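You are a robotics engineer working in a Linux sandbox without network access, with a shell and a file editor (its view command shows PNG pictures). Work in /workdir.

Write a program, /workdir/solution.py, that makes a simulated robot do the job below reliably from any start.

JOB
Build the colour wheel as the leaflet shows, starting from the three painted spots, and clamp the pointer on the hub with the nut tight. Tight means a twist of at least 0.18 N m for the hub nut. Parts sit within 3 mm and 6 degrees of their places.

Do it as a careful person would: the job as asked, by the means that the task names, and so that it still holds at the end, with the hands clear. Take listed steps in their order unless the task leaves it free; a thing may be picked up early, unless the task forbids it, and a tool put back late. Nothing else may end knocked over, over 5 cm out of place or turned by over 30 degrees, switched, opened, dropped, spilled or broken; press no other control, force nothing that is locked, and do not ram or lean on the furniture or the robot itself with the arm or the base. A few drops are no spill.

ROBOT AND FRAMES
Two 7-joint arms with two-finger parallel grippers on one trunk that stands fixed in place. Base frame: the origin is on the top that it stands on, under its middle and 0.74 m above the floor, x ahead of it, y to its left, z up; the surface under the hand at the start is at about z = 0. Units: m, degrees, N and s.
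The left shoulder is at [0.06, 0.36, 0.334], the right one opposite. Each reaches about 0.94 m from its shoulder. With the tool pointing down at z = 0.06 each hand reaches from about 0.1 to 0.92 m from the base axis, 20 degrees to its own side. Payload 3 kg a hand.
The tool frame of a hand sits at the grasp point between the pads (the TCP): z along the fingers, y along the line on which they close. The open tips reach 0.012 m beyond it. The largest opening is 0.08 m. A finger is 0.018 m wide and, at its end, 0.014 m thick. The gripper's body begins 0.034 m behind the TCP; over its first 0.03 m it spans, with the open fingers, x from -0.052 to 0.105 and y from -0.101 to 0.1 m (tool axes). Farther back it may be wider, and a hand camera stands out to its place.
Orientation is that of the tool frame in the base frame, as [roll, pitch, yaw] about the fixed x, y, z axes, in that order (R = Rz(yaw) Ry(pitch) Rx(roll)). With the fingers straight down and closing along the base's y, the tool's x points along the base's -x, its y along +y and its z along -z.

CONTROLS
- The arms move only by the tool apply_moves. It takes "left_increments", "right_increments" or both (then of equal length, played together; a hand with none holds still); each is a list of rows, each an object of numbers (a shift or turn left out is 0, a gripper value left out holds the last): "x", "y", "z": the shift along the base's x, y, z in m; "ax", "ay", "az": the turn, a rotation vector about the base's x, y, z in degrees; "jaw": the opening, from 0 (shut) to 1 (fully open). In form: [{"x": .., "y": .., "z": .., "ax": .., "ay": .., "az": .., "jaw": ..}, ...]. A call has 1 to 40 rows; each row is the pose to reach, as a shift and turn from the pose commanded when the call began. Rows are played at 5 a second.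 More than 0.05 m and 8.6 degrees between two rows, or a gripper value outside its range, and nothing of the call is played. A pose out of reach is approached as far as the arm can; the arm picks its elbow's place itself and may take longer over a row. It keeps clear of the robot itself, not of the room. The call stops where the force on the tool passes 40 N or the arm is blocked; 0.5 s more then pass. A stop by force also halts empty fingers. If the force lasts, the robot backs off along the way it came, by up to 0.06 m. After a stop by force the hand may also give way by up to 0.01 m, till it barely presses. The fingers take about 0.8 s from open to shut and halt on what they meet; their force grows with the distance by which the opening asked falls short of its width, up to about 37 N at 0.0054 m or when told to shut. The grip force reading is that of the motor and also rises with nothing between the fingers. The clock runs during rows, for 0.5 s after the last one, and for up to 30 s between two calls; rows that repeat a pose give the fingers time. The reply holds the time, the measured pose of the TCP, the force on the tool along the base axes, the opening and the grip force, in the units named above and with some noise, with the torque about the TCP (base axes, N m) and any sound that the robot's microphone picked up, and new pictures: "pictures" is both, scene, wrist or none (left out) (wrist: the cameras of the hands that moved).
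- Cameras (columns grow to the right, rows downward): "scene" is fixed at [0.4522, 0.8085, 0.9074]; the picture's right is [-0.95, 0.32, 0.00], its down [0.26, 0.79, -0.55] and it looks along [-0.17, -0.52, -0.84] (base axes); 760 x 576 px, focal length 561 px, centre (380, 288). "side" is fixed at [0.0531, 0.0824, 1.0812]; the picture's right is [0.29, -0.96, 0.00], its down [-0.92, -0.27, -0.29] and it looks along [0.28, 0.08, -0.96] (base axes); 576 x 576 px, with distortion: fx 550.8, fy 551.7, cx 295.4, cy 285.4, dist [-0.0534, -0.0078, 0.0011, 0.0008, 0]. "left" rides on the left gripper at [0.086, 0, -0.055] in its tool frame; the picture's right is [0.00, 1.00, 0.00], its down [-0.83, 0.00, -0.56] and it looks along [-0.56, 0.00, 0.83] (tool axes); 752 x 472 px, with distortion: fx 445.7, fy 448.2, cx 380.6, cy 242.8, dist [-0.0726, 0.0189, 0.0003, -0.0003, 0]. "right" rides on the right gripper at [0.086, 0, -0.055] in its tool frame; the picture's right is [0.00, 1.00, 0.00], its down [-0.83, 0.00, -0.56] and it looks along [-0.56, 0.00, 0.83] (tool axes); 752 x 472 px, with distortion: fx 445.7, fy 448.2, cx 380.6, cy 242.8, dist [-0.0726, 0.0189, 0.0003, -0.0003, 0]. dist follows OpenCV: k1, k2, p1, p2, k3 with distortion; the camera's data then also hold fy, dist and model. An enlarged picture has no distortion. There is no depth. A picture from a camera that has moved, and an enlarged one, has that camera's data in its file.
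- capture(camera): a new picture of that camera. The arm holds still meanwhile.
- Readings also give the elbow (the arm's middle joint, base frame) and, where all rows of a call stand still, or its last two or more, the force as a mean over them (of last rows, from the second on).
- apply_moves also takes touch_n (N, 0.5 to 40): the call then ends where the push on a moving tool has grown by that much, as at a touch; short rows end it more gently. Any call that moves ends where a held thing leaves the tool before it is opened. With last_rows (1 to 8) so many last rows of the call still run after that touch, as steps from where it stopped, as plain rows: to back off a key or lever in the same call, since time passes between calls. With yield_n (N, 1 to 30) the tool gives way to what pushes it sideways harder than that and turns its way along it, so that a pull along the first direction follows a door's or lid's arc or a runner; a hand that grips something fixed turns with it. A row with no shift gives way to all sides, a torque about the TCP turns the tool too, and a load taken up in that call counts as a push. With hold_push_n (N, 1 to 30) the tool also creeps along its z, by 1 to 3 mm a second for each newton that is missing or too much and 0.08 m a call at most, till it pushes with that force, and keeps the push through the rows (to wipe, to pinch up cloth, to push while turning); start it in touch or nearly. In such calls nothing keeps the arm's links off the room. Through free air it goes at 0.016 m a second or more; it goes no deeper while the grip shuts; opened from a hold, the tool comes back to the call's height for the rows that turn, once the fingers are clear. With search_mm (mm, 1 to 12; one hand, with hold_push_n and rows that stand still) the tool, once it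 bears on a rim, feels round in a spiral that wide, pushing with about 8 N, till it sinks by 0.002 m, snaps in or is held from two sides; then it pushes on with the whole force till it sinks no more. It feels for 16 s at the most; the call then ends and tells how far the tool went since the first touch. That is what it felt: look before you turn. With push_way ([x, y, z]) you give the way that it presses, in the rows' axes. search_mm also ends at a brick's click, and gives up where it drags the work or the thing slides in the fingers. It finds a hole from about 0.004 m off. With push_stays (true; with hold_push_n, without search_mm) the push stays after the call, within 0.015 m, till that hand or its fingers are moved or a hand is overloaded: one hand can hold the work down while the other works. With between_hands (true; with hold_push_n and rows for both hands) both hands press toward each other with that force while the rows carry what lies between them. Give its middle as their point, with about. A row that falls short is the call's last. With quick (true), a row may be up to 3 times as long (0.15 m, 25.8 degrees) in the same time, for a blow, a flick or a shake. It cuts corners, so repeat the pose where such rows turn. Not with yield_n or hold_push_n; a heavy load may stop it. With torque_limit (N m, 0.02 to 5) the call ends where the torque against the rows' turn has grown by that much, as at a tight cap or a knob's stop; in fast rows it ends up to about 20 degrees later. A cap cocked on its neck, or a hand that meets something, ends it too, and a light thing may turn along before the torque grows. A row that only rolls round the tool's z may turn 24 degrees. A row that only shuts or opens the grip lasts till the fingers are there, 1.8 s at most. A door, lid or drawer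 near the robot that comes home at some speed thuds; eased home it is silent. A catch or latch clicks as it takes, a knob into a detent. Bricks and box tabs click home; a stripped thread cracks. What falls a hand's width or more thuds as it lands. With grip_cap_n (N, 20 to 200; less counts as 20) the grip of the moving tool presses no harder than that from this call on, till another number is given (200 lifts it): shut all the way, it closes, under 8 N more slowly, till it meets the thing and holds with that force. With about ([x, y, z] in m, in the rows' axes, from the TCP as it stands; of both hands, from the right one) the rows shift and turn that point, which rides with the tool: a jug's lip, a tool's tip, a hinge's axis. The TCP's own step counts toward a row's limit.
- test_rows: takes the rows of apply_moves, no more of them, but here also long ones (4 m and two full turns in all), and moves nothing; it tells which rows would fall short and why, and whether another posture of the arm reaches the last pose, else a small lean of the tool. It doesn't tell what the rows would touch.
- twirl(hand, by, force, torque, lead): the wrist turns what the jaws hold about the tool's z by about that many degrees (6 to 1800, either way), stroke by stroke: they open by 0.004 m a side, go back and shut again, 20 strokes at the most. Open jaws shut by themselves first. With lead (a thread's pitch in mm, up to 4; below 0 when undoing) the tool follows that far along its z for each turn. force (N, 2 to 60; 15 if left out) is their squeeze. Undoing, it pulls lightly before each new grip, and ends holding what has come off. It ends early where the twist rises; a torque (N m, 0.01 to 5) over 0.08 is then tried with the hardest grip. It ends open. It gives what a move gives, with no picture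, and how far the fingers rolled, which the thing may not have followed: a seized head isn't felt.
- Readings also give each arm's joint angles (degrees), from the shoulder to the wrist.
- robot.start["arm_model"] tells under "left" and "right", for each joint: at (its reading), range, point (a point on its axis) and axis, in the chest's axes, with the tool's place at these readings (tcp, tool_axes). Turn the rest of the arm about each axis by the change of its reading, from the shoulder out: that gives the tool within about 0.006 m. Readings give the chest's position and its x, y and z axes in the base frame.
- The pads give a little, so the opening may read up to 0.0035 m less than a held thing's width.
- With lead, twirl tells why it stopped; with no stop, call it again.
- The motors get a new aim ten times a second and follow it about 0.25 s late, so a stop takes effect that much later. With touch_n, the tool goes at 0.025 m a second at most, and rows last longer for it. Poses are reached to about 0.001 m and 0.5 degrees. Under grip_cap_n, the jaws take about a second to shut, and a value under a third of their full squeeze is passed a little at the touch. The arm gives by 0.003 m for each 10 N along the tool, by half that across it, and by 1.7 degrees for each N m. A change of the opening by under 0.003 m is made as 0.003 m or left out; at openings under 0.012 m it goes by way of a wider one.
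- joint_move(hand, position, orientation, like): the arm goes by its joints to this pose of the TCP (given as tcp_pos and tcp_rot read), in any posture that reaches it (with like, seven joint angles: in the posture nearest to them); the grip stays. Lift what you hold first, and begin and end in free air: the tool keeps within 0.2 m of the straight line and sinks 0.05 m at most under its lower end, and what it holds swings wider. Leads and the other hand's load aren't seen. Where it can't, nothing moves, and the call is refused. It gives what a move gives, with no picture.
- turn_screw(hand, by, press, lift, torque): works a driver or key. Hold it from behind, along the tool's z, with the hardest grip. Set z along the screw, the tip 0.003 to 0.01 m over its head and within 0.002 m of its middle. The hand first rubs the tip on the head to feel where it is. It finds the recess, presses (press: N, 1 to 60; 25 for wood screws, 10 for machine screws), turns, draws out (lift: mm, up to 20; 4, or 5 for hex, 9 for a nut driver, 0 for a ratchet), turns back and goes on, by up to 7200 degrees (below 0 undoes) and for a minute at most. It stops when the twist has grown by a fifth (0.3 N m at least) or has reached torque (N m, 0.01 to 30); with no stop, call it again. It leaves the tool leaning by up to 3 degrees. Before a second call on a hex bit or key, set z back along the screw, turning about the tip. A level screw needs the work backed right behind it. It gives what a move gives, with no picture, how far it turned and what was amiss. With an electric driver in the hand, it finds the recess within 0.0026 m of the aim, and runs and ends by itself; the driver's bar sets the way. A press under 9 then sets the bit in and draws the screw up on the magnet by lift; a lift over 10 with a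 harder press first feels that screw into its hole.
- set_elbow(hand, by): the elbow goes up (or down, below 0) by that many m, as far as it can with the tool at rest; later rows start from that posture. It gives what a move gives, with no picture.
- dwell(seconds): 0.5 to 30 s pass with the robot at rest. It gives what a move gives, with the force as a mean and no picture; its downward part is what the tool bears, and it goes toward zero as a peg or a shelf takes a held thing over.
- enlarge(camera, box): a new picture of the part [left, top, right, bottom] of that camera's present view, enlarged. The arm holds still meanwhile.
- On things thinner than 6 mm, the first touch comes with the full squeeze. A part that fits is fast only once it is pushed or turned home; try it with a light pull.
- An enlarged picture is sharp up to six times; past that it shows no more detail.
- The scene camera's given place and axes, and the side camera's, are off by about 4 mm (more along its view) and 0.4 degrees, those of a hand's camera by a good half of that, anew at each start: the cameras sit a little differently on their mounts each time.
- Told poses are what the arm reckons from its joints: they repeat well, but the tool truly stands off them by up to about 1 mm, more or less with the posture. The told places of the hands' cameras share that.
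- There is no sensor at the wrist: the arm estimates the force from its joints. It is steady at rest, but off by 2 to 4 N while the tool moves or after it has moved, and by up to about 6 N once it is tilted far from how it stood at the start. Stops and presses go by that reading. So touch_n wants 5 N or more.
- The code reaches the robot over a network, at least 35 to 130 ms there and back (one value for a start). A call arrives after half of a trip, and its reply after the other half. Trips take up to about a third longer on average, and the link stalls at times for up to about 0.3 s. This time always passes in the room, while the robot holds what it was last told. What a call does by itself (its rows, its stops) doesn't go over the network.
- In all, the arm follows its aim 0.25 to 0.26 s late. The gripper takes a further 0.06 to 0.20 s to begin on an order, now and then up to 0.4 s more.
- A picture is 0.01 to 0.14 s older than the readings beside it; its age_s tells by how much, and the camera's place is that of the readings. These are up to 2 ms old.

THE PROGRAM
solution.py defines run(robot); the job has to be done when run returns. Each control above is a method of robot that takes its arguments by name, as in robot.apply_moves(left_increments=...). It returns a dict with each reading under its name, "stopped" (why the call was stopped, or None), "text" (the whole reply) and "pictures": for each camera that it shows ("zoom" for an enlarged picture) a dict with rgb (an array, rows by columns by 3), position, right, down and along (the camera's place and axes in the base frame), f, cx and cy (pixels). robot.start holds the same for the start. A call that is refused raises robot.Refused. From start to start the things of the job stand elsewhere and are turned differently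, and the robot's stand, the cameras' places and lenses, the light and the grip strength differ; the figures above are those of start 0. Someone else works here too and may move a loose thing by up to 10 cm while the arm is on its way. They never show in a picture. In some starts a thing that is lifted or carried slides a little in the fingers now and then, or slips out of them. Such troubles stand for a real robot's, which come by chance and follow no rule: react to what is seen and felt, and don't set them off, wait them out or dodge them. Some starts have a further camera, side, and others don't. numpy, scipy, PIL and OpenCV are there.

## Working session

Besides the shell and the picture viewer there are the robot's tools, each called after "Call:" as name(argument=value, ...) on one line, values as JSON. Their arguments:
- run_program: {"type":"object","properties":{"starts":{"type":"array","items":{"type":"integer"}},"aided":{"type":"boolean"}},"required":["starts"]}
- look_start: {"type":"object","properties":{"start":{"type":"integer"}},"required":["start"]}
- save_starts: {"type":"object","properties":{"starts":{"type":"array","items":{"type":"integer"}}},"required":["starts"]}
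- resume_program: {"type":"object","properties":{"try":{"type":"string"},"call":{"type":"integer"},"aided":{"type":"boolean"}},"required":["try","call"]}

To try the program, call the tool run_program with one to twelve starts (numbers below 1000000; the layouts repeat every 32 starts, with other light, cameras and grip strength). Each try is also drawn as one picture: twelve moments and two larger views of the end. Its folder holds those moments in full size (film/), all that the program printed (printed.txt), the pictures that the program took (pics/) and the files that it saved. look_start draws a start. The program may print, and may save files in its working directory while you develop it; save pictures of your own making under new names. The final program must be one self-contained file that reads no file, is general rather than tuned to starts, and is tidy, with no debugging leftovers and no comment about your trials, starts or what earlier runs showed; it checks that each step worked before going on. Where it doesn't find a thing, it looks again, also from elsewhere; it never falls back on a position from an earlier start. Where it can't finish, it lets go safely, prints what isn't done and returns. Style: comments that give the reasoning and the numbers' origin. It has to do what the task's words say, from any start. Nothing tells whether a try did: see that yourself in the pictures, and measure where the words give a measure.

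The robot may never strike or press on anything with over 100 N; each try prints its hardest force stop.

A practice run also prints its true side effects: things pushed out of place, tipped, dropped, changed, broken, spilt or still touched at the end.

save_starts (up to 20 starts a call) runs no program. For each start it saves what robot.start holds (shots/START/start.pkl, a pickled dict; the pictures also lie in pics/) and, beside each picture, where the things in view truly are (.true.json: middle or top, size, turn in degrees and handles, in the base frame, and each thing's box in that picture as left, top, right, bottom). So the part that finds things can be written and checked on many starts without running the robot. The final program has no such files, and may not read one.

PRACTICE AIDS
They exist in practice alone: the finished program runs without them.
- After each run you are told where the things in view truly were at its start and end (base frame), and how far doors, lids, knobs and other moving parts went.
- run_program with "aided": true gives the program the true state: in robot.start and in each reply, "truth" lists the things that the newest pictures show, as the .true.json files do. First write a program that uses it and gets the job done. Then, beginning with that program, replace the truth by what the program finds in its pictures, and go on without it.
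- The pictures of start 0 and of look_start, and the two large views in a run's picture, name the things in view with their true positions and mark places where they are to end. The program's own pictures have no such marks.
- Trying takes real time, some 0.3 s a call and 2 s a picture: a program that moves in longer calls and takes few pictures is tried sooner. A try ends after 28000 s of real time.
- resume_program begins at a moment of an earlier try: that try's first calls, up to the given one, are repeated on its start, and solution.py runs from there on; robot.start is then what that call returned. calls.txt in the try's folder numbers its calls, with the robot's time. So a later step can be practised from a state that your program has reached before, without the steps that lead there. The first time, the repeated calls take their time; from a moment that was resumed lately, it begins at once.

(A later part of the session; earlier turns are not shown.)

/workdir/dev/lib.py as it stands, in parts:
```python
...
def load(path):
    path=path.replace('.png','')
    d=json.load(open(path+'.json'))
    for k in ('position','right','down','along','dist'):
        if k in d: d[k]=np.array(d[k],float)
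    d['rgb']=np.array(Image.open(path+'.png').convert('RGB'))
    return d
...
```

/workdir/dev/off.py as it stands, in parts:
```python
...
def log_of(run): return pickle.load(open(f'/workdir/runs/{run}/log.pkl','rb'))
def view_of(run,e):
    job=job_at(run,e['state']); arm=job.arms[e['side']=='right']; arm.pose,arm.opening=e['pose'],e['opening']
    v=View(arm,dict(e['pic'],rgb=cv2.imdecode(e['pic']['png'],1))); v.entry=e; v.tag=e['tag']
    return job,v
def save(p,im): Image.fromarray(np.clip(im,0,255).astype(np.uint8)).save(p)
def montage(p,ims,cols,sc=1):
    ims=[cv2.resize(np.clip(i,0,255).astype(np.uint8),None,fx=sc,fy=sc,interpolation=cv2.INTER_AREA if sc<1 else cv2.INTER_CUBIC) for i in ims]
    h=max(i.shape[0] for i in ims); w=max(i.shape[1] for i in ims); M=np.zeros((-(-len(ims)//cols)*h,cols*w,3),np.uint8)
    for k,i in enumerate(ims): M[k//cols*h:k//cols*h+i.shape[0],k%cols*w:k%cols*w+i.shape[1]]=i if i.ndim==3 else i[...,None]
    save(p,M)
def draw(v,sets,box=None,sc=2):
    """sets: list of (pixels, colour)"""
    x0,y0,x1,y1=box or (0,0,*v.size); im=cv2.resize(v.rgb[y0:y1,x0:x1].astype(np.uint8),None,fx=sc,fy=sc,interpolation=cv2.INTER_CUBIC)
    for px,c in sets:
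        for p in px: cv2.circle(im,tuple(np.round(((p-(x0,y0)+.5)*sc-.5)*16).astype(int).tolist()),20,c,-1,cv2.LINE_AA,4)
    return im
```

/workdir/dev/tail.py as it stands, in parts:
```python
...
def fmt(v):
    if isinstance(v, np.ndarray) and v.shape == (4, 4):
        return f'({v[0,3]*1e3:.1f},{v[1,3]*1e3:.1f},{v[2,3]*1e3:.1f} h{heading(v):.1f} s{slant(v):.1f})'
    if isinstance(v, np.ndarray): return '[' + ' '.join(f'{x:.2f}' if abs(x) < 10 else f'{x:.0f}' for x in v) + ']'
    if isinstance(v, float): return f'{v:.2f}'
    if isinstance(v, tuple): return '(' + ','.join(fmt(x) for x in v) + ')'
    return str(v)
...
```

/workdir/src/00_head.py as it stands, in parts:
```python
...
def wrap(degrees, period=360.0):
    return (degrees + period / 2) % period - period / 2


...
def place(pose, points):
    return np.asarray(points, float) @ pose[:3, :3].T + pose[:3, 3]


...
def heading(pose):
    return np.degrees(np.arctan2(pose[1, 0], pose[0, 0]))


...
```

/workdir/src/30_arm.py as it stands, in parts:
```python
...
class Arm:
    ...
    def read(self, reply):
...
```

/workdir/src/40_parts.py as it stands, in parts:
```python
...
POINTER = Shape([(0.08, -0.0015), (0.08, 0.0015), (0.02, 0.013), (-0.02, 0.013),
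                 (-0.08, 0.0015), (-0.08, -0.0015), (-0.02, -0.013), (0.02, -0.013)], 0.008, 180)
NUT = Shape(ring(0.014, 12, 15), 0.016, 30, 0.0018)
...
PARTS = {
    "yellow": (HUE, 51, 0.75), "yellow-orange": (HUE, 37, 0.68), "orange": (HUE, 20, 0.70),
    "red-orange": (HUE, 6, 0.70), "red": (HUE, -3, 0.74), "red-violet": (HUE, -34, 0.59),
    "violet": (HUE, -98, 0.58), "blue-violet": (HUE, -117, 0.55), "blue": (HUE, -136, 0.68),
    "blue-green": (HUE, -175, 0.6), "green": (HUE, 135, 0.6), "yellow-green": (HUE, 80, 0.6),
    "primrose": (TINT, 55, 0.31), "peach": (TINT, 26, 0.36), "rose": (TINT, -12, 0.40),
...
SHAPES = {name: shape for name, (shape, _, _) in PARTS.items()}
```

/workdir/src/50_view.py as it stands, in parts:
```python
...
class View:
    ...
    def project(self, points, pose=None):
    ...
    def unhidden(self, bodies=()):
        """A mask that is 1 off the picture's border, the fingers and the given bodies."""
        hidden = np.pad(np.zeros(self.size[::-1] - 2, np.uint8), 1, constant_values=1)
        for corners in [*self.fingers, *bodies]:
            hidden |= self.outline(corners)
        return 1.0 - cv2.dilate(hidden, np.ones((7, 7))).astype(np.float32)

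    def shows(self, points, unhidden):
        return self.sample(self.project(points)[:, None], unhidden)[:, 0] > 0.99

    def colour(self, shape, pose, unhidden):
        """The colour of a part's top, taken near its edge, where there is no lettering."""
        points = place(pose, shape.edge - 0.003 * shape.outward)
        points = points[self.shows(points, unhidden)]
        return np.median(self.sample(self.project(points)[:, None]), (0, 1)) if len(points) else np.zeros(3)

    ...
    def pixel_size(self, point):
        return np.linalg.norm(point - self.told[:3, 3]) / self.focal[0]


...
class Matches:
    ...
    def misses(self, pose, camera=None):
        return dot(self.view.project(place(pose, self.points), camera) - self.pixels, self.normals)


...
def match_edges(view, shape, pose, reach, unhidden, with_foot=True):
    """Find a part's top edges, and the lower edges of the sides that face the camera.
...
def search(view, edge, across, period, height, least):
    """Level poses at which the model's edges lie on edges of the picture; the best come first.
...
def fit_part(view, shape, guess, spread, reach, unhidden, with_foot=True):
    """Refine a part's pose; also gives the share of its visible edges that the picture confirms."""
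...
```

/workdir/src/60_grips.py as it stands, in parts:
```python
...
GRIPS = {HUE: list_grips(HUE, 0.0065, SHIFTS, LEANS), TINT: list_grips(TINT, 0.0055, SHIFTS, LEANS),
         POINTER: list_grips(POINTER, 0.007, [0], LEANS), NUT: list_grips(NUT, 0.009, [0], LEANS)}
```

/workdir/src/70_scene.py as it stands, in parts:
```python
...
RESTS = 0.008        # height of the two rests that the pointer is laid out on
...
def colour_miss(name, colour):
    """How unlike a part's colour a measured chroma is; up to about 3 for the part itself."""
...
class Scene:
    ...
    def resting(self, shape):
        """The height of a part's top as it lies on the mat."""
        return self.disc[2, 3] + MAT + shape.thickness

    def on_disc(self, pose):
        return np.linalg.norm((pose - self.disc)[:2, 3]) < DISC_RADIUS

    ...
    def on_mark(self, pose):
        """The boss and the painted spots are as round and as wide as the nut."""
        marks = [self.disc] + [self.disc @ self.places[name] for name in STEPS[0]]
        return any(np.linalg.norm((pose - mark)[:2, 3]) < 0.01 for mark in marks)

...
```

View /workdir/runs/025_start3/film.png

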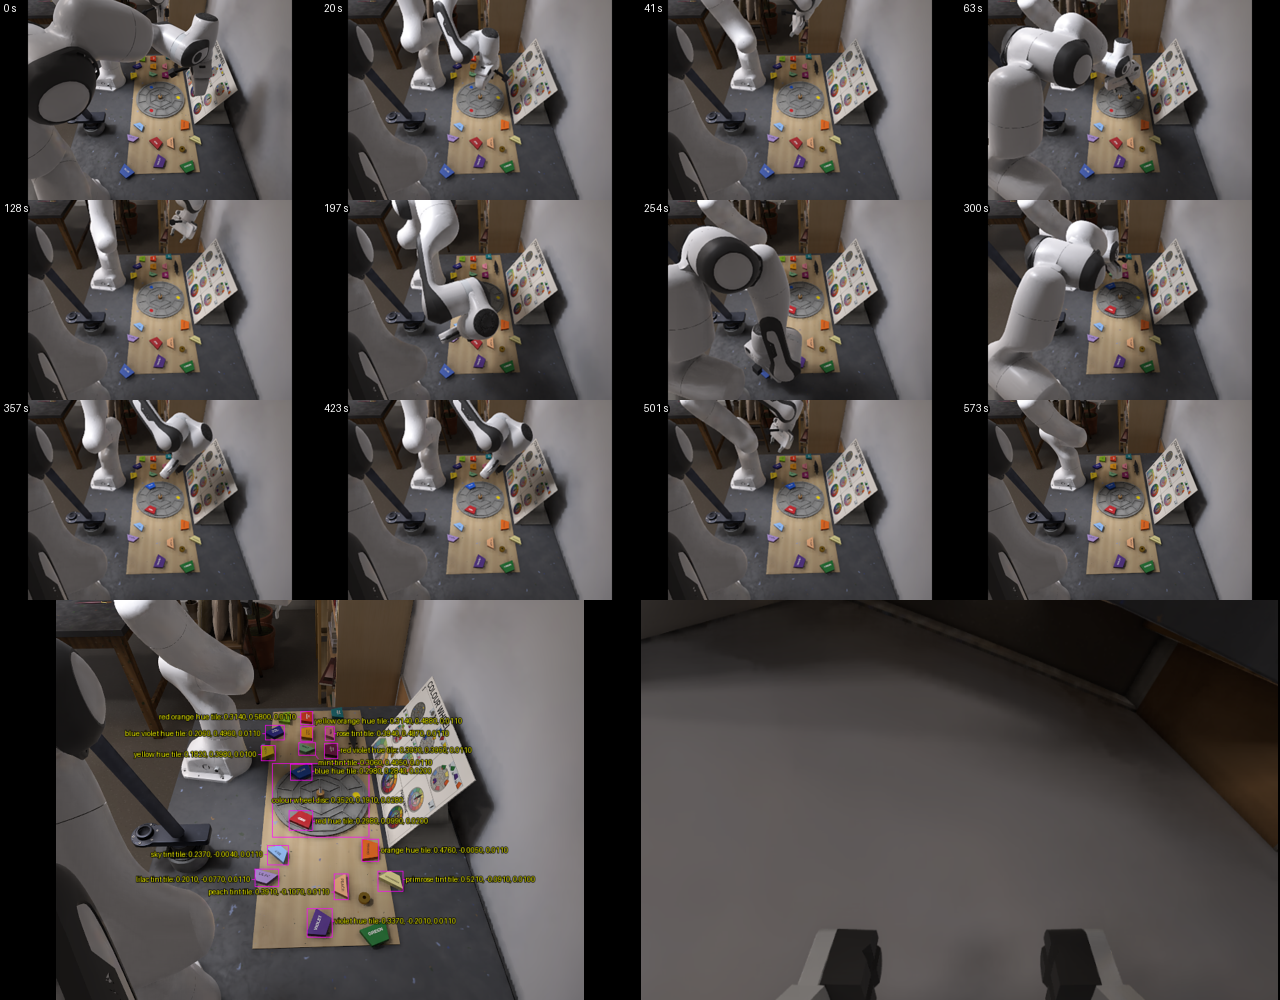

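```bash
cd /workdir && cat > dev/t5.py <<'E'
import json,glob,numpy as np
for s in range(32):
    things={}
    for f in glob.glob(f'shots/{s}/pics/*.true.json'):
        d=json.load(open(f)); d=d if isinstance(d,list) else d.get('things',d)
        for t in d: things[t['name']]=t
    disc=things.get('colour wheel disc')
    out=[]
    for n,t in things.items():
        if 'tile' in n or 'nut' in n or 'pointer' in n:
            c=np.array(t['centre'][:2]); 
            for side in (1,-1):
                v=c-(0.06,0.36*side); r=np.hypot(*v)
                if r<0.185:
                    rel=(t['yaw']+90-np.degrees(np.arctan2(v[1],v[0]))+180)%360-180
                    out.append(f"{n.replace(' hue tile','').replace(' tint tile','')} {'L' if side>0 else 'R'} r={r*1e3:.0f} rel={rel:.0f}")
    print(s,len(things),'D',disc['centre'][:2],disc['yaw'],'|','; '.join(out))
E
python3 dev/t5.py; grep -l "test_rows" runs/*/solution.py
```

```text
0 16 D [0.355, 0.2] -90.0 | 
1 16 D [0.355, 0.3] -90.0 | 
2 16 D [0.355, 0.2] -90.0 | yellow L r=181 rel=-14; blue violet L r=182 rel=14; blue R r=175 rel=65
3 16 D [0.352, 0.191] -90.0 | yellow L r=128 rel=170; blue R r=174 rel=5
4 16 D [0.305, 0.25] -90.0 | yellow L r=157 rel=-37
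5 16 D [0.355, 0.3] -90.0 | 
6 16 D [0.355, 0.3] -90.0 | 
7 16 D [0.34, 0.296] -90.0 | 
8 16 D [0.272, 0.208] 90.0 | yellow L r=143 rel=155; blue violet L r=155 rel=162; blue R r=184 rel=143
9 16 D [0.355, 0.25] -90.0 | 
10 16 D [0.355, 0.2] -90.0 | yellow L r=181 rel=-14; blue R r=167 rel=-117
11 16 D [0.355, 0.2] -90.0 | yellow L r=181 rel=-14
12 16 D [0.355, 0.2] -90.0 | yellow L r=181 rel=-14
13 16 D [0.355, 0.2] -90.0 | yellow L r=181 rel=-14
14 16 D [0.355, 0.2] -90.0 | 
15 16 D [0.355, 0.2] -90.0 | yellow L r=154 rel=79
16 16 D [0.351, 0.289] -90.0 | 
17 16 D [0.355, 0.2] -90.0 | yellow L r=152 rel=-97; blue violet L r=168 rel=128; blue R r=184 rel=-171
18 16 D [0.355, 0.2] -90.0 | yellow L r=181 rel=-14
19 16 D [0.33, 0.28] -88.0 | 
20 16 D [0.305, 0.3] -90.0 | yellow L r=175 rel=-24
21 16 D [0.341, 0.25] -91.0 | yellow L r=177 rel=-85
22 16 D [0.355, 0.25] -90.0 | yellow L r=171 rel=62
23 16 D [0.305, 0.2] -90.0 | yellow L r=124 rel=80
24 16 D [0.355, 0.2] -90.0 | yellow L r=181 rel=-14
25 16 D [0.355, 0.2] -90.0 | yellow L r=123 rel=-99; red orange L r=157 rel=-113
26 16 D [0.312, 0.298] -1.0 | 
27 16 D [0.34, 0.183] -91.0 | yellow L r=147 rel=-87
28 16 D [0.336, 0.186] -88.0 | yellow L r=163 rel=-131; blue R r=179 rel=179
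29 16 D [0.355, 0.2] -90.0 | mint L r=184 rel=-90; yellow L r=170 rel=-99
30 16 D [0.349, 0.201] -90.0 | yellow L r=176 rel=-15
31 16 D [0.355, 0.3] -90.0 | yellow L r=176 rel=54
runs/005_start0/solution.py
runs/006_start0/solution.py
runs/010_start1/solution.py
runs/011_start3/solution.py
runs/012_start3/solution.py
runs/013_start1/solution.py
runs/013_start10/solution.py
runs/013_start13/solution.py
runs/013_start20/solution.py
runs/013_start23/solution.py
runs/013_start25/solution.py
runs/013_start26/solution.py
runs/013_start8/solution.py
runs/014_start10/solution.py
runs/015_start10/solution.py
runs/016_start10/solution.py
runs/017_start10/solution.py
runs/018_start10/solution.py
```

```bash
cd /workdir && for r in 010_start1 011_start3 012_start3; do echo "== $r"; wc -l runs/$r/solution.py; awk '/^def run/,0' runs/$r/solution.py | head -50; head -c 2500 runs/$r/printed.txt; done
```

```text
== 010_start1
173 runs/010_start1/solution.py
def run(robot):
    L, R = Arm(robot, 'left'), Arm(robot, 'right')
    C={h:Chain(robot.start['arm_model'][h],np.array(robot.start['chest position']),robot.start['chest axes']) for h in ('left','right')}
    jm(R,C['right'],pick(C['right'],[0.4,-0.2,0.25],tilt(0,0),[20,0,0,140,0,40,0]))
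    jm(L,C['left'],pick(C['left'],[0.2,0.72,0.25],tilt(0,60),[-60,0,0,140,0,40,0]))
    for park in range(2):
      for a in (-80,-40,0):
        for rel,like7 in ((180,-120),(90,0),(0,30)):
            u=np.array([np.cos(np.radians(a)),np.sin(np.radians(a)),0])
            jm(R,C['right'],pick(C['right'],np.array([0.06,0.36,0.12])+0.28*u,tilt(0,a+rel),[70,40,0,100,0,40,0]))
            print('P',a,rel,[probe(R,(0.06,0.36),a,z,rel,0) for z in (0.0,0.022,0.05,0.08,0.12,0.16)],[probe(R,(0.06,0.36),a,0.022,rel,l) for l in (10,20,30)])
      jm(R,C['right'],pick(C['right'],[0.4,-0.2,0.25],tilt(0,0),[20,0,0,140,0,40,0]))
      if park==0: jm(L,C['left'],pick(C['left'],[0.0,0.75,0.25],tilt(0,100),[-100,0,0,140,0,40,0]))
    jm(L,C['left'],pick(C['left'],[0.3,0.6,0.2],tilt(0,40),[-40,0,0,140,0,40,0]))
    for a in (10,60):
        for rel in (180,90,0):
            u=np.array([np.cos(np.radians(a)),np.sin(np.radians(a)),0])
            jm(L,C['left'],pick(C['left'],np.array([0.06,0.36,0.12])+0.26*u,tilt(0,a+rel),[-a,20,0,150,150,0,0]))
            print('Q',a,rel,[probe(L,(0.06,0.36),a,z,rel,0,0.26) for z in (0.0,0.022,0.05,0.08,0.12,0.16)],[probe(L,(0.06,0.36),a,0.022,rel,l,0.26) for l in (10,20,30)])
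JM [22.4, -23.5, 2.9, 156.2, 1.6, 47.3, 24.0] [22.9, -23.6, 2.4, 156.3, 1.4, 47.2, 24.2] [-0.1 -0.3 -0.2] None 2.0 0.9 chest axes: [[1.0, -0.0002, 0.0], [0.0002, 1.0, 0.0], [0.0, 0.0, 1.0]]
JM [-64.3, -21.5, -4.7, 154.4, -2.3, 47.0, -7.0] [-63.0, -21.6, -5.9, 154.4, -2.9, 47.2, -6.6] [ 0.2 -0.3 -0.1] None 4.8 1.2 chest axes: [[1.0, 0.0, 0.0], [0.0, 1.0, -0.0001], [0.0, 0.0001, 1.0]]
JM [77.3, 6.8, 6.2, 147.7, -1.7, 25.5, -15.0] [75.3, 6.8, 8.1, 147.8, -2.5, 25.5, -14.2] [-0.2  0.   0.2] None 7.1 1.0 chest axes: [[1.0, 0.0, 0.0], [0.0, 1.0, 0.0], [0.0, 0.0, 1.0]]
P -80 180 ['12body:0.085', '2body:0.156', '2body:0.156', '2body:0.156', '2arm:0.154', '2arm:0.155'] ['2body:0.148', '2body:0.138', '12body:0.100']
JM [77.3, 6.8, 6.2, 147.7, -1.7, 25.5, 75.0] [75.5, 6.9, 7.9, 147.7, -2.8, 25.6, 76.1] [-0.  -0.1 -0.1] None 11.0 1.2 chest axes: [[1.0, 0.0, 0.0], [0.0, 1.0, 0.0], [0.0, 0.0, 1.0]]
P -80 90 ['2body:0.208', '2body:0.208', '2body:0.208', '2body:0.206', '2arm:0.171', '2arm:0.166'] ['2body:0.195', '12body:0.088', '12body:0.100']
JM [77.3, 6.8, 6.2, 147.7, -1.7, 25.5, -195.0] [72.2, 7.0, 11.1, 147.5, -3.6, 25.9, -193.5] [-0.1  0.4 -0.1] None 19.1 3.1 chest axes: [[1.0, 0.0, 0.0], [0.0, 1.0, 0.0], [0.0, 0.0, 1.0]]
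P -80 0 ['12body:0.086', '2body:0.213', '2body:0.214', '2body:0.213', '2arm:0.178', '2arm:0.168'] ['2body:0.200', '12body:0.090', '12body:0.103']
JM [69.1, 23.6, -0.7, 120.7, 0.5, 35.7, -72.0] [68.7, 23.5, -0.3, 120.9, 0.0, 35.5, -71.6] [-0.7 -0.  -0.3] None 23.7 1.7 chest axes: [[1.0, 0.0, 0.0], [0.0, 1.0, 0.0], [0.0, 0.0, 1.0]]
P -40 180 ['2body:0.158', '2arm:0.163', '2arm:0.183', '2arm:0.190', '2arm:0.196', '2arm:0.196'] ['2body:0.149', '2body:0.139', '2body:0.128']
JM [69.1, 23.6, -0.7, 120.7, 0.5, 35.7, 18.0] [68.5, 23.7, 0.0, 120.6, -0.4, 35.8, 18.7] [-0.3  0.7 -0.2] None 27.6 1.3 chest axes: [[1.0, 0.0, 0.0], [0.0, 1.0, 0.0], [0.0, 0.0, 1.0]]
P -40 90 ['2body:0.209', '2body:0.209', '2body:0.209', '2body:0.208', '2arm:0.196', '2arm:0.196'] ['2body:0.196', '2body:0.185', '2body:0.171']
JM [69.1, 23.6, -0.7, 120.7, 0.5, 35.7, 108.0] [70.9, 23.5, -2.6, 120.9, 1.6, 35.5, 107.5] [-0.3  0.2  0.3] None 31.5 1.3 chest axes: [[1.0, 0.0, 0.0], [0.0, 1.0, 0.0], [0.0, 0.0, 1.0]]
P -40 0 ['2body:0.215', '2body:0.215', '2body:0.215', '2body:0.215', '2arm:0.196', '2arm:0.196'] ['2body:0.201', '2body:0.184', '2body:0.165']
refused [  68.   56.    1.   63.   -1.   61. -111.] it found no way there; nothing moved
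P 0 180 ['12arm:0.255', '12arm:0.248', '12arm:0.2== 011_start3
483 runs/011_start3/solution.py
def run(robot):
    L, R = arms = Arm(robot,'left'), Arm(robot,'right')
    other={L:R,R:L}
    disc=[t for t in robot.start['truth'] if 'disc' in t['name']][0]['centre'][:2]
    def room(a):
        return MAST+FENCE+[a.column,*other[a].as_obstacles(),Solid(lattice((-2,2),(-2,2),(-1,0.06))),
            Solid(np.r_[lattice((0.42,2),(-2,2),[0]),lattice((0.58,2),(-2,2),[0.32])]),Solid(lattice((0.65,2),(-2,2),(-1,2)))]
    log=[]
    def snap(a,tag):
        a.look(); log.append((tag,a.side,a.pose,a.opening,a.q))
    def go(a,poses,tag):
        t=time.time(); c=robot.start['clock']
        i=a.travel(room(a),[(0,[p]) for p in poses])
        print(tag,a.side,i,np.round(a.q).astype(int).tolist(),a.stopped,round(time.time()-t,1))
        return i is not None
    def park(a):
        s=1 if a is L else -1
        p=frame(a.chain.shoulder*(1,1,0))@spin(70 if a is L else -10)@frame((0.36,0,0.34))@DOWN
        go(a,[p],'park'); a.rest=a.q
    for a in arms:
        g=a.pose.copy(); g[2,3]=max(g[2,3],0.36); g[0,3]=min(g[0,3],0.44); a.slide(g); a.rest=a.q
    park(R)
    for a,pts in ((L,[(0.42,0.38),(0.42,0.6),(0.25,0.6),(0.27,0.4)]),(R,[(0.25,-0.15),(0.42,-0.15),(0.42,0.06),(0.25,0.06)])):
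        for p in pts:
            if go(a,overhead((*p,0),0.36,(90,270)),'survey'): snap(a,'survey')
        for k,(h,tip,yaws) in enumerate(((0.3,0,(90,)),(0.24,0,(270,)),(0.26,-25,(0,)),(0.26,-25,(180,)))):
            if go(a,[p for d in (0,-20,20) for p in overhead((*disc,0.017),h,[y+d for y in yaws],tip)],'disc'): snap(a,'disc')
        if a is L:
            if go(a,[frame((disc[0]+0.04,disc[1],0.3))@DOWN],'leaflet'): snap(a,'leaflet')
        park(a)
    pickle.dump(log,open('log.pkl','wb'))
park right 0 [-10, -34, 0, 150, 0, 64, 0] None 1.3
survey left 1 [-21, -29, 2, 158, -147, -21, -46] None 2.2
Traceback (most recent call last):
  File "solution.py", line 477, in run
    if go(a,overhead((*p,0),0.36,(90,270)),'survey'): snap(a,'survey')
                                                      ~~~~^^^^^^^^^^^^
  File "solution.py", line 462, in snap
    a.look(); log.append((tag,a.side,a.pose,a.opening,a.q))
    ~~~~~~^^
  File "solution.py", line 443, in look
    picture = self.read(self.robot.capture(camera=self.side))["pictures"][self.side]
              ~~~~~~~~~^^^^^^^^^^^^^^^^^^^^^^^^^^^^^^^^^^^^^^
  File "solution.py", line 293, in read
    rot = Rotation.from_euler("xyz", own["tcp_rot"], degrees=True).as_matrix()
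                                     ~~~^^^^^^^^^^^
KeyError: 'tcp_rot'
== 012_start3
483 runs/012_start3/solution.py
def run(robot):
    L, R = arms = Arm(robot,'left'), Arm(robot,'right')
    other={L:R,R:L}
    disc=[t for t in robot.start['truth'] if 'disc' in t['name']][0]['centre'][:2]
    def room(a):
        return MAST+FENCE+[a.column,*other[a].as_obstacles(),Solid(lattice((-2,2),(-2,2),(-1,0.06))),
            Solid(np.r_[lattice((0.42,2),(-2,2),[0]),lattice((0.58,2),(-2,2),[0.32])]),Solid(lattice((0.65,2),(-2,2),(-1,2)))]
    log=[]
    def snap(a,tag):
        a.look(); log.append((tag,a.side,a.pose,a.opening,a.q))
    def go(a,poses,tag):
        t=time.time(); c=robot.start['clock']
        i=a.travel(room(a),[(0,[p]) for p in poses])
        print(tag,a.side,i,np.round(a.q).astype(int).tolist(),a.stopped,round(time.time()-t,1))
        return i is not None
    def park(a):
        s=1 if a is L else -1
        p=frame(a.chain.shoulder*(1,1,0))@spin(70 if a is L else -10)@frame((0.36,0,0.34))@DOWN
        go(a,[p],'park'); a.rest=a.q
    for a in arms:
        g=a.pose.copy(); g[2,3]=max(g[2,3],0.36); g[0,3]=min(g[0,3],0.44); a.slide(g); a.rest=a.q
    park(R)
    for a,pts in ((L,[(0.42,0.38),(0.42,0.6),(0.25,0.6),(0.27,0.4)]),(R,[(0.25,-0.15),(0.42,-0.15),(0.42,0.06),(0.25,0.06)])):
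        for p in pts:
            if go(a,overhead((*p,0),0.36,(90,270)),'survey'): snap(a,'survey')
        for k,(h,tip,yaws) in enumerate(((0.3,0,(90,)),(0.24,0,(270,)),(0.26,-25,(0,)),(0.26,-25,(180,)))):
            if go(a,[p for d in (0,-20,20) for p in overhead((*disc,0.017),h,[y+d for y in yaws],tip)],'disc'): snap(a,'disc')
        if a is L:
            if go(a,[frame((disc[0]+0.04,disc[1],0.3))@DOWN],'leaflet'): snap(a,'leaflet')
        park(a)
    pickle.dump(log,open('log.pkl','wb'))
park right 0 [-10, -34, 0, 150, 0, 64, 0] None 1.2
survey left 1 [-19, -29, 1, 158, -150, -21, -44] None 2.1
survey left 1 [-38, -28, 0, 165, 54, 26, 96] None 2.6
survey left 0 [-37, -15, 2, 145, -19, 80, -27] None 1.7
survey left 0 [-9, -25, 3, 153, -3, 86, -6] None 1.1
disc left 2 [26, -6, -10, 141, 19, 74, 26] None 0.9
disc left 1 [24, -21, -2, 169, -144, 3, -34] None 2.2
disc left 2 [27, -23, 2, 166, -8, 44, -36] None 1.8
disc left 1 [33, -21, 1, 166, 16, 34, 90] None 1.7
leaflet left 0 [30, -29, -3, 152, -2, 57, 28] None 1.0
park left 0 [-70, -34, 0, 150, 0, 64, 0] None 1.7
survey right 0 [30, -18, 2, 147, 18, 81, 24] None 1.2
survey right 1 [34, -33, -1, 168, -53, 23, -101] None 1.6
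survey right 1 [73, -4, -16, 138, -52, 38, -83] None 0.9
survey right 1 [81, -13, -2, 147, -47, 50, -68] None 0.6
disc right 2 [53, 45, 2, 67, 17, 97, 32] None 1.4
disc right 0 [67, 21, 4, 119, -56, 42, -66] None 1.4
disc right 1 [60, 25, 2, 110, 1, 36, -188] None 1.6
disc right 2 [63, 22, -2, 110, -8, 54, -44] None 1.9
park right 0 [-10, -34, 0, 150, 0, 64, 0] None 2.2
```

```bash
cd /workdir && for s in 3 8 23 25; do echo == $s; awk '/ plan /{exit} / part /{print $1,$3,$5,$7,$8}' runs/025_start$s/notes.txt | awk '{if($1!=p){printf "\n%s %s:",$1,$2; p=$1}; sub("name=","",$3); printf " %s",$3} END{print ""}'; done
```

```text
== 3

37 c42: yellow-orange red-orange red-violet mint rose blue-green yellow-green violet green red peach blue yellow lilac primrose pointer nut sky blue-violet
40 c45: yellow red-orange yellow-green blue-violet yellow-orange yellow red-orange yellow-green blue-violet yellow-orange
42 c61: blue-green red-orange yellow-orange rose pointer red-violet yellow-green blue-green red-orange yellow-orange rose pointer yellow-green red-violet
50 c92: red-violet mint red-violet mint
52 c107: red violet sky red violet sky peach lilac
55 c122: green primrose peach nut orange red violet sky
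== 8

38 c42: red-violet red-orange rose mint yellow-orange blue-green red blue orange violet peach green lilac yellow pointer nut sky primrose
41 c45: yellow-orange red-violet mint blue-violet yellow
43 c48: yellow-orange red-violet mint blue-violet yellow yellow-orange red-violet mint blue-violet yellow
45 c64: yellow red-violet blue-green yellow-orange red-orange rose mint pointer yellow red-violet blue-green yellow-orange red-orange rose mint pointer
49 c79: green yellow sky green yellow sky
51 c94: red mint orange red mint orange
58 c110: green blue red lilac sky primrose green blue red lilac sky primrose
60 c126: red blue violet orange primrose peach lilac sky red blue violet orange primrose peach lilac sky nut
64 c142: yellow-orange yellow-green blue-violet
== 23

38 c41: yellow-orange blue-green red-violet rose mint blue-violet red-orange red violet orange lilac blue sky primrose green nut peach pointer yellow yellow-green
== 25

38 c41: yellow-orange yellow blue-violet red-violet mint red-orange yellow-green red violet orange sky peach primrose green blue-green lilac rose pointer nut blue
```

```bash
cd /workdir && cat > dev/t6.py <<'E'
exec(open('dev/off.py').read())
# why is a part not noticed?  usage: run name x y  last_call
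run,name=sys.argv[1:3]; xy=np.array(list(map(float,sys.argv[3:5]))); last=int(sys.argv[5])
sh=SHAPES[name]; ims=[]; L=log_of(run)
st=pickle.load(open(f'runs/{run}/states.pkl','rb')); st=st[min(st)]
for e in L:
    if int(e['tag'])>last: break
    e=dict(e,state=dict(e['state'],disc=st['disc'],places=st['places'],arms=st['arms']))
    job,v=view_of(run,e); c=np.r_[xy,job.resting(sh)]; px=v.project(c); u=v.unhidden()
    if not (20<px[0]<730 and 20<px[1]<450): continue
    gs=search(v,sh.edge,sh.outward,sh.period,c[2],0.2)
    near=[(i,g) for i,g in enumerate(gs) if np.linalg.norm(g[:3,3]-c)<0.01]
    n35=len(search(v,sh.edge,sh.outward,sh.period,c[2],0.35))
    print(e['tag'],e['side'],'px',px.round(),'size',round(v.pixel_size(c)*1e3,2),'n35',n35,[i for i,_ in near])
    sets=[]
    for i,g in near[:1]:
        tone=v.tone(v.colour(sh,g,u)); pose,q=fit_part(v,sh,g,(0.003,0.003,0.002,4,4,5),0.004,u)
        print('   ',fmt(g),fmt(pose),'q %.2f miss %.1f share %.2f'%(q,colour_miss(name,tone),v.shows(place(pose,sh.edge),u).mean()),np.degrees(np.angle(tone)).round(),abs(tone).round(2))
        m=match_edges(v,sh,pose,0.001,u); sets=[(v.project(place(pose,sh.edge)),(0,0,255)),(m.pixels[m.telling],(255,0,0))]
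    x,y=np.clip(px,70,(682,402)).astype(int); ims.append(draw(v,sets,(x-70,y-70,x+70,y+70),2.2))
montage('dev/o.png',ims[:12],4)
E
python3 dev/t6.py 025_start3 orange 0.476 -0.005 55; cp dev/o.png dev/o1.png; python3 dev/t6.py 025_start8 blue-violet 0.132 0.497 42;  cp dev/o.png dev/o2.png; grep "part name=yellow-green" runs/025_start8/notes.txt | head -1
```

```text
7 left px [ 51. 255.] size 0.86 n35 34 [5]
    (476.1,-5.9,17.5 h171.7 s0.0) (477.4,-6.6,16.0 h173.0 s1.1) q 0.92 miss 0.7 share 1.00 22.0 0.76
17 left px [170. 110.] size 0.9 n35 86 [2]
    (476.0,-5.2,17.5 h171.7 s0.0) (476.8,-6.2,16.2 h172.9 s1.3) q 0.80 miss 0.5 share 1.00 22.0 0.75
27 right px [716. 393.] size 0.77 n35 32 [27]
    (472.5,-2.9,17.5 h171.7 s0.0) (471.2,-1.8,19.0 h173.3 s1.3) q 0.41 miss 0.2 share 0.93 20.0 0.71
29 right px [723.  30.] size 0.74 n35 25 [21]
    (470.9,2.3,17.5 h171.7 s0.0) (473.7,4.4,16.8 h174.8 s9.9) q 0.09 miss 0.1 share 0.68 20.0 0.72
35 right px [513. 326.] size 0.85 n35 38 [2]
    (476.2,-7.4,17.5 h171.7 s0.0) (475.6,-6.9,18.7 h172.7 s2.8) q 0.75 miss 0.4 share 1.00 21.0 0.71
50 left px [ 96. 303.] size 0.81 n35 27 [2]
    (475.7,-5.3,17.5 h171.7 s0.0) (474.9,-0.9,23.9 h173.4 s2.8) q 0.80 miss 0.6 share 1.00 22.0 0.75
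55 right px [486. 383.] size 0.72 n35 24 [0]
    (476.5,-7.8,17.5 h171.7 s0.0) (476.0,-7.0,17.9 h172.8 s0.8) q 0.98 miss 0.3 share 1.00 21.0 0.71
22 left px [365. 167.] size 0.82 n35 29 [4]
    (131.2,496.9,17.4 h-138.5 s0.0) (129.5,496.6,10.8 h-135.6 s7.4) q 0.78 miss 1.4 share 1.00 -116.0 0.4
41 left px [420. 198.] size 0.68 n35 19 [4]
    (130.7,496.1,17.4 h-138.5 s0.0) (130.1,496.4,13.0 h-135.4 s8.0) q 0.95 miss 1.3 share 1.00 -117.0 0.41
64 259s c142 part name=yellow-green pose=(146.6,608.5,16.6 h-134.8 s0.5) cost=0.59 q=1.15 tone=(81.38,0.54)
```

View /workdir/dev/o1.png

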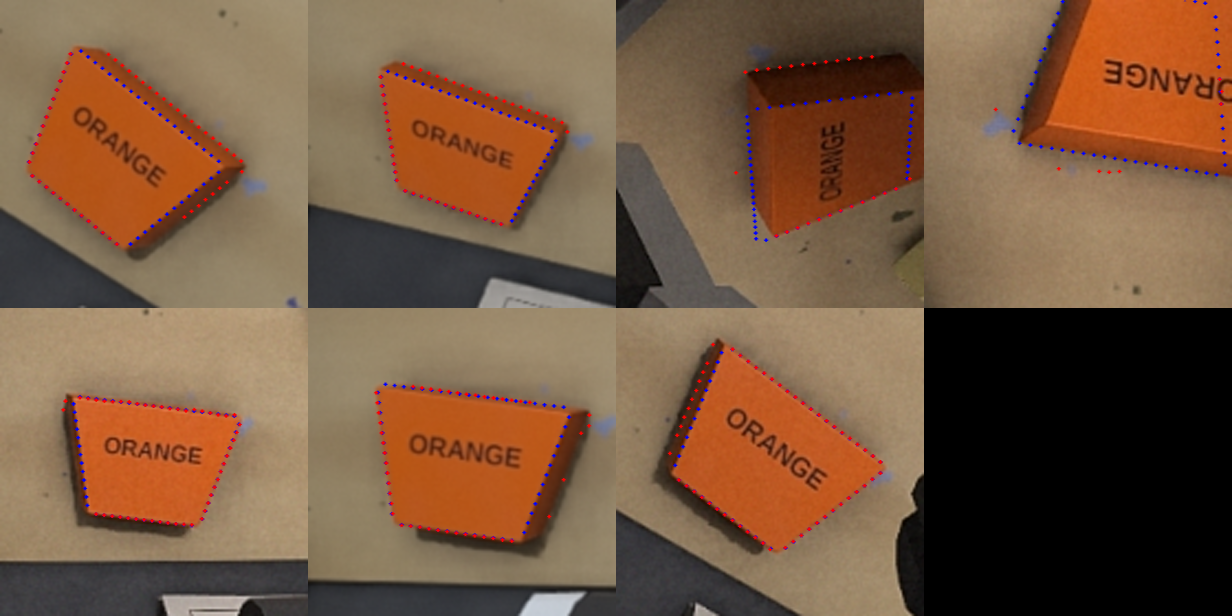

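```bash
cd /workdir && cat > dev/t7.py <<'E'
exec(open('dev/off.py').read())
R=[]
for run in sys.argv[1:]:
    sts=pickle.load(open(f'runs/{run}/states.pkl','rb')); st=sts[min(sts)]
    full=next(s for k,s in sorted(sts.items()) if len(s['loose'])==20); known=full['loose']; last=next(k for k,s in sorted(sts.items()) if len(s['loose'])==20)
    L=[e for e in log_of(run) if int(e['tag'])<=last]
    for e in L[::2]:
        e=dict(e,state=dict(e['state'],disc=st['disc'],places=st['places'],arms=st['arms']))
        job,v=view_of(run,e); u=v.unhidden()
        for sh in GRIPS:
            kin=[n for n in PARTS if SHAPES[n] is sh]
            for g in search(v,sh.edge,sh.outward,sh.period,job.resting(sh)+RESTS*(sh is POINTER),0.35)[:40]:
                col=v.colour(sh,g,u); tone=v.tone(col); miss=min(colour_miss(n,tone) for n in kin)
                if miss>5 or sh is POINTER and col.max()>0.7*v.arm.white.max() or sh is NUT and job.on_mark(g): continue
                pose,q=fit_part(v,sh,g,(0.003,0.003,0.002,1 if sh is POINTER else 4,4,5),0.004,u,not job.on_disc(g))
                share=v.shows(place(pose,sh.edge),u).mean()
                if share<0.7 or q<0.3: continue
                m=match_edges(v,sh,pose,0.001,u); ok=np.abs(m.misses(pose))<2*max(0.5,0.00025/v.pixel_size(pose[:3,3]))
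                either=len(np.unique(m.points[ok][:,:2].round(5),axis=0))/max(m.sought,1)
                true=any(np.linalg.norm((pose-known[n])[:2,3])<0.008 and abs(wrap(heading(pose)-heading(known[n]),sh.period))<8 for n in kin)
                dup=any(np.linalg.norm((pose-p)[:2,3])<0.02 for p in known.values())
                R.append((list(GRIPS).index(sh),true,dup,q,either,miss,share))
R=np.array(R,float); np.save('dev/q.npy',R)
for k in range(4):
    for lab,sel in (('true',R[:,1]==1),('dup',(R[:,1]==0)&(R[:,2]==1)),('false',(R[:,1]==0)&(R[:,2]==0))):
        r=R[sel&(R[:,0]==k)]
        print(k,lab,len(r),'q',[(r[:,3]>t).sum() for t in (.5,.6,.7,.8,.9)],'either',[(r[:,4]>t).sum() for t in (.5,.6,.7,.8,.9)])
E
time python3 dev/t7.py 025_start3 025_start8 025_start23 025_start25 023_start10 | sed 's/np.int64//g'
```

```text
0 true 113 q [(112), (109), (108), (97), (91)] either [(113), (113), (112), (112), (108)]
0 dup 72 q [(19), (7), (3), (1), (0)] either [(53), (27), (13), (2), (1)]
0 false 148 q [(45), (11), (1), (0), (0)] either [(82), (34), (8), (0), (0)]
1 true 66 q [(65), (62), (59), (55), (45)] either [(66), (66), (66), (66), (65)]
1 dup 167 q [(59), (15), (0), (0), (0)] either [(110), (48), (12), (3), (0)]
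1 false 350 q [(94), (27), (3), (1), (1)] either [(177), (74), (26), (8), (1)]
2 true 11 q [(11), (11), (10), (8), (5)] either [(11), (11), (11), (11), (10)]
2 dup 0 q [(0), (0), (0), (0), (0)] either [(0), (0), (0), (0), (0)]
2 false 256 q [(9), (1), (0), (0), (0)] either [(30), (3), (0), (0), (0)]
3 true 8 q [(8), (8), (6), (5), (5)] either [(8), (8), (8), (8), (7)]
3 dup 12 q [(2), (1), (1), (0), (0)] either [(6), (2), (2), (1), (1)]
3 false 37 q [(14), (5), (1), (0), (0)] either [(35), (34), (16), (9), (2)]
real	3m14.157s
user	3m13.535s
sys	0m1.064s
```

```bash
cd /workdir && python3 - <<'E'
import numpy as np
np.set_printoptions(precision=2,suppress=True,linewidth=200)
R=np.load('dev/q.npy')
for w in (0.5,0.33,0.25):
  s=w*R[:,3]+(1-w)*R[:,4]; print('w',w)
  for k in range(4):
    print(k,*[f"{lab} {sel.sum()}: {[int((s[sel]>t).sum()) for t in (.75,.8,.85,.9)]}" for lab,sel in (('true',(R[:,0]==k)&(R[:,1]==1)),('dup',(R[:,0]==k)&(R[:,1]==0)&(R[:,2]==1)),('false',(R[:,0]==k)&(R[:,1]==0)&(R[:,2]==0)))])
s=(R[:,3]+R[:,4])/2
print(R[(R[:,1]==0)&(s>0.76)])
print(R[(R[:,1]==1)&(s<0.84)])
E
```

```text
w 0.5
0 true 113: [110, 107, 106, 97] dup 72: [1, 1, 1, 0] false 148: [0, 0, 0, 0]
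1 true 66: [65, 62, 59, 55] dup 167: [0, 0, 0, 0] false 350: [2, 1, 1, 1]
2 true 11: [11, 10, 9, 8] dup 0: [0, 0, 0, 0] false 256: [0, 0, 0, 0]
3 true 8: [8, 7, 5, 5] dup 12: [1, 1, 1, 0] false 37: [2, 1, 0, 0]
w 0.33
0 true 113: [111, 108, 108, 106] dup 72: [3, 1, 1, 0] false 148: [2, 0, 0, 0]
1 true 66: [65, 65, 64, 59] dup 167: [1, 0, 0, 0] false 350: [5, 2, 1, 1]
2 true 11: [11, 11, 9, 8] dup 0: [0, 0, 0, 0] false 256: [0, 0, 0, 0]
3 true 8: [8, 7, 7, 5] dup 12: [1, 1, 1, 1] false 37: [4, 2, 1, 0]
w 0.25
0 true 113: [112, 111, 108, 107] dup 72: [3, 1, 1, 0] false 148: [2, 0, 0, 0]
1 true 66: [66, 65, 64, 62] dup 167: [2, 0, 0, 0] false 350: [8, 2, 1, 1]
2 true 11: [11, 11, 10, 8] dup 0: [0, 0, 0, 0] false 256: [0, 0, 0, 0]
3 true 8: [8, 7, 7, 6] dup 12: [1, 1, 1, 1] false 37: [5, 3, 2, 0]
[[3.   0.   0.   0.62 0.93 3.56 0.83]
 [0.   0.   1.   0.82 0.91 0.83 0.75]
 [3.   0.   0.   0.78 0.92 2.01 1.  ]
 [1.   0.   0.   0.75 0.83 3.61 1.  ]
 [1.   0.   0.   1.   1.   4.54 1.  ]
 [3.   0.   1.   0.72 1.   0.22 1.  ]]
[[0.   1.   1.   0.41 0.67 0.15 0.93]
 [1.   1.   1.   0.62 1.   1.63 1.  ]
 [1.   1.   1.   0.62 1.   0.83 1.  ]
 [0.   1.   1.   0.57 0.81 0.54 0.73]
 [1.   1.   1.   0.46 0.88 2.02 1.  ]
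 [3.   1.   1.   0.64 0.97 0.22 1.  ]
 [1.   1.   1.   0.6  1.   0.36 1.  ]
 [1.   1.   1.   0.6  1.   0.94 1.  ]
 [3.   1.   1.   0.75 0.81 0.14 1.  ]
 [1.   1.   1.   0.6  0.93 0.86 0.75]
 [0.   1.   1.   0.73 0.83 0.34 1.  ]
 [2.   1.   1.   0.77 0.86 0.68 0.97]
 [0.   1.   1.   0.59 1.   0.29 1.  ]
 [0.   1.   1.   0.71 0.83 0.64 1.  ]
 [0.   1.   1.   0.57 0.9  0.68 0.81]
 [2.   1.   1.   0.66 0.92 0.71 0.72]
 [1.   1.   1.   0.65 1.   0.24 1.  ]]
```

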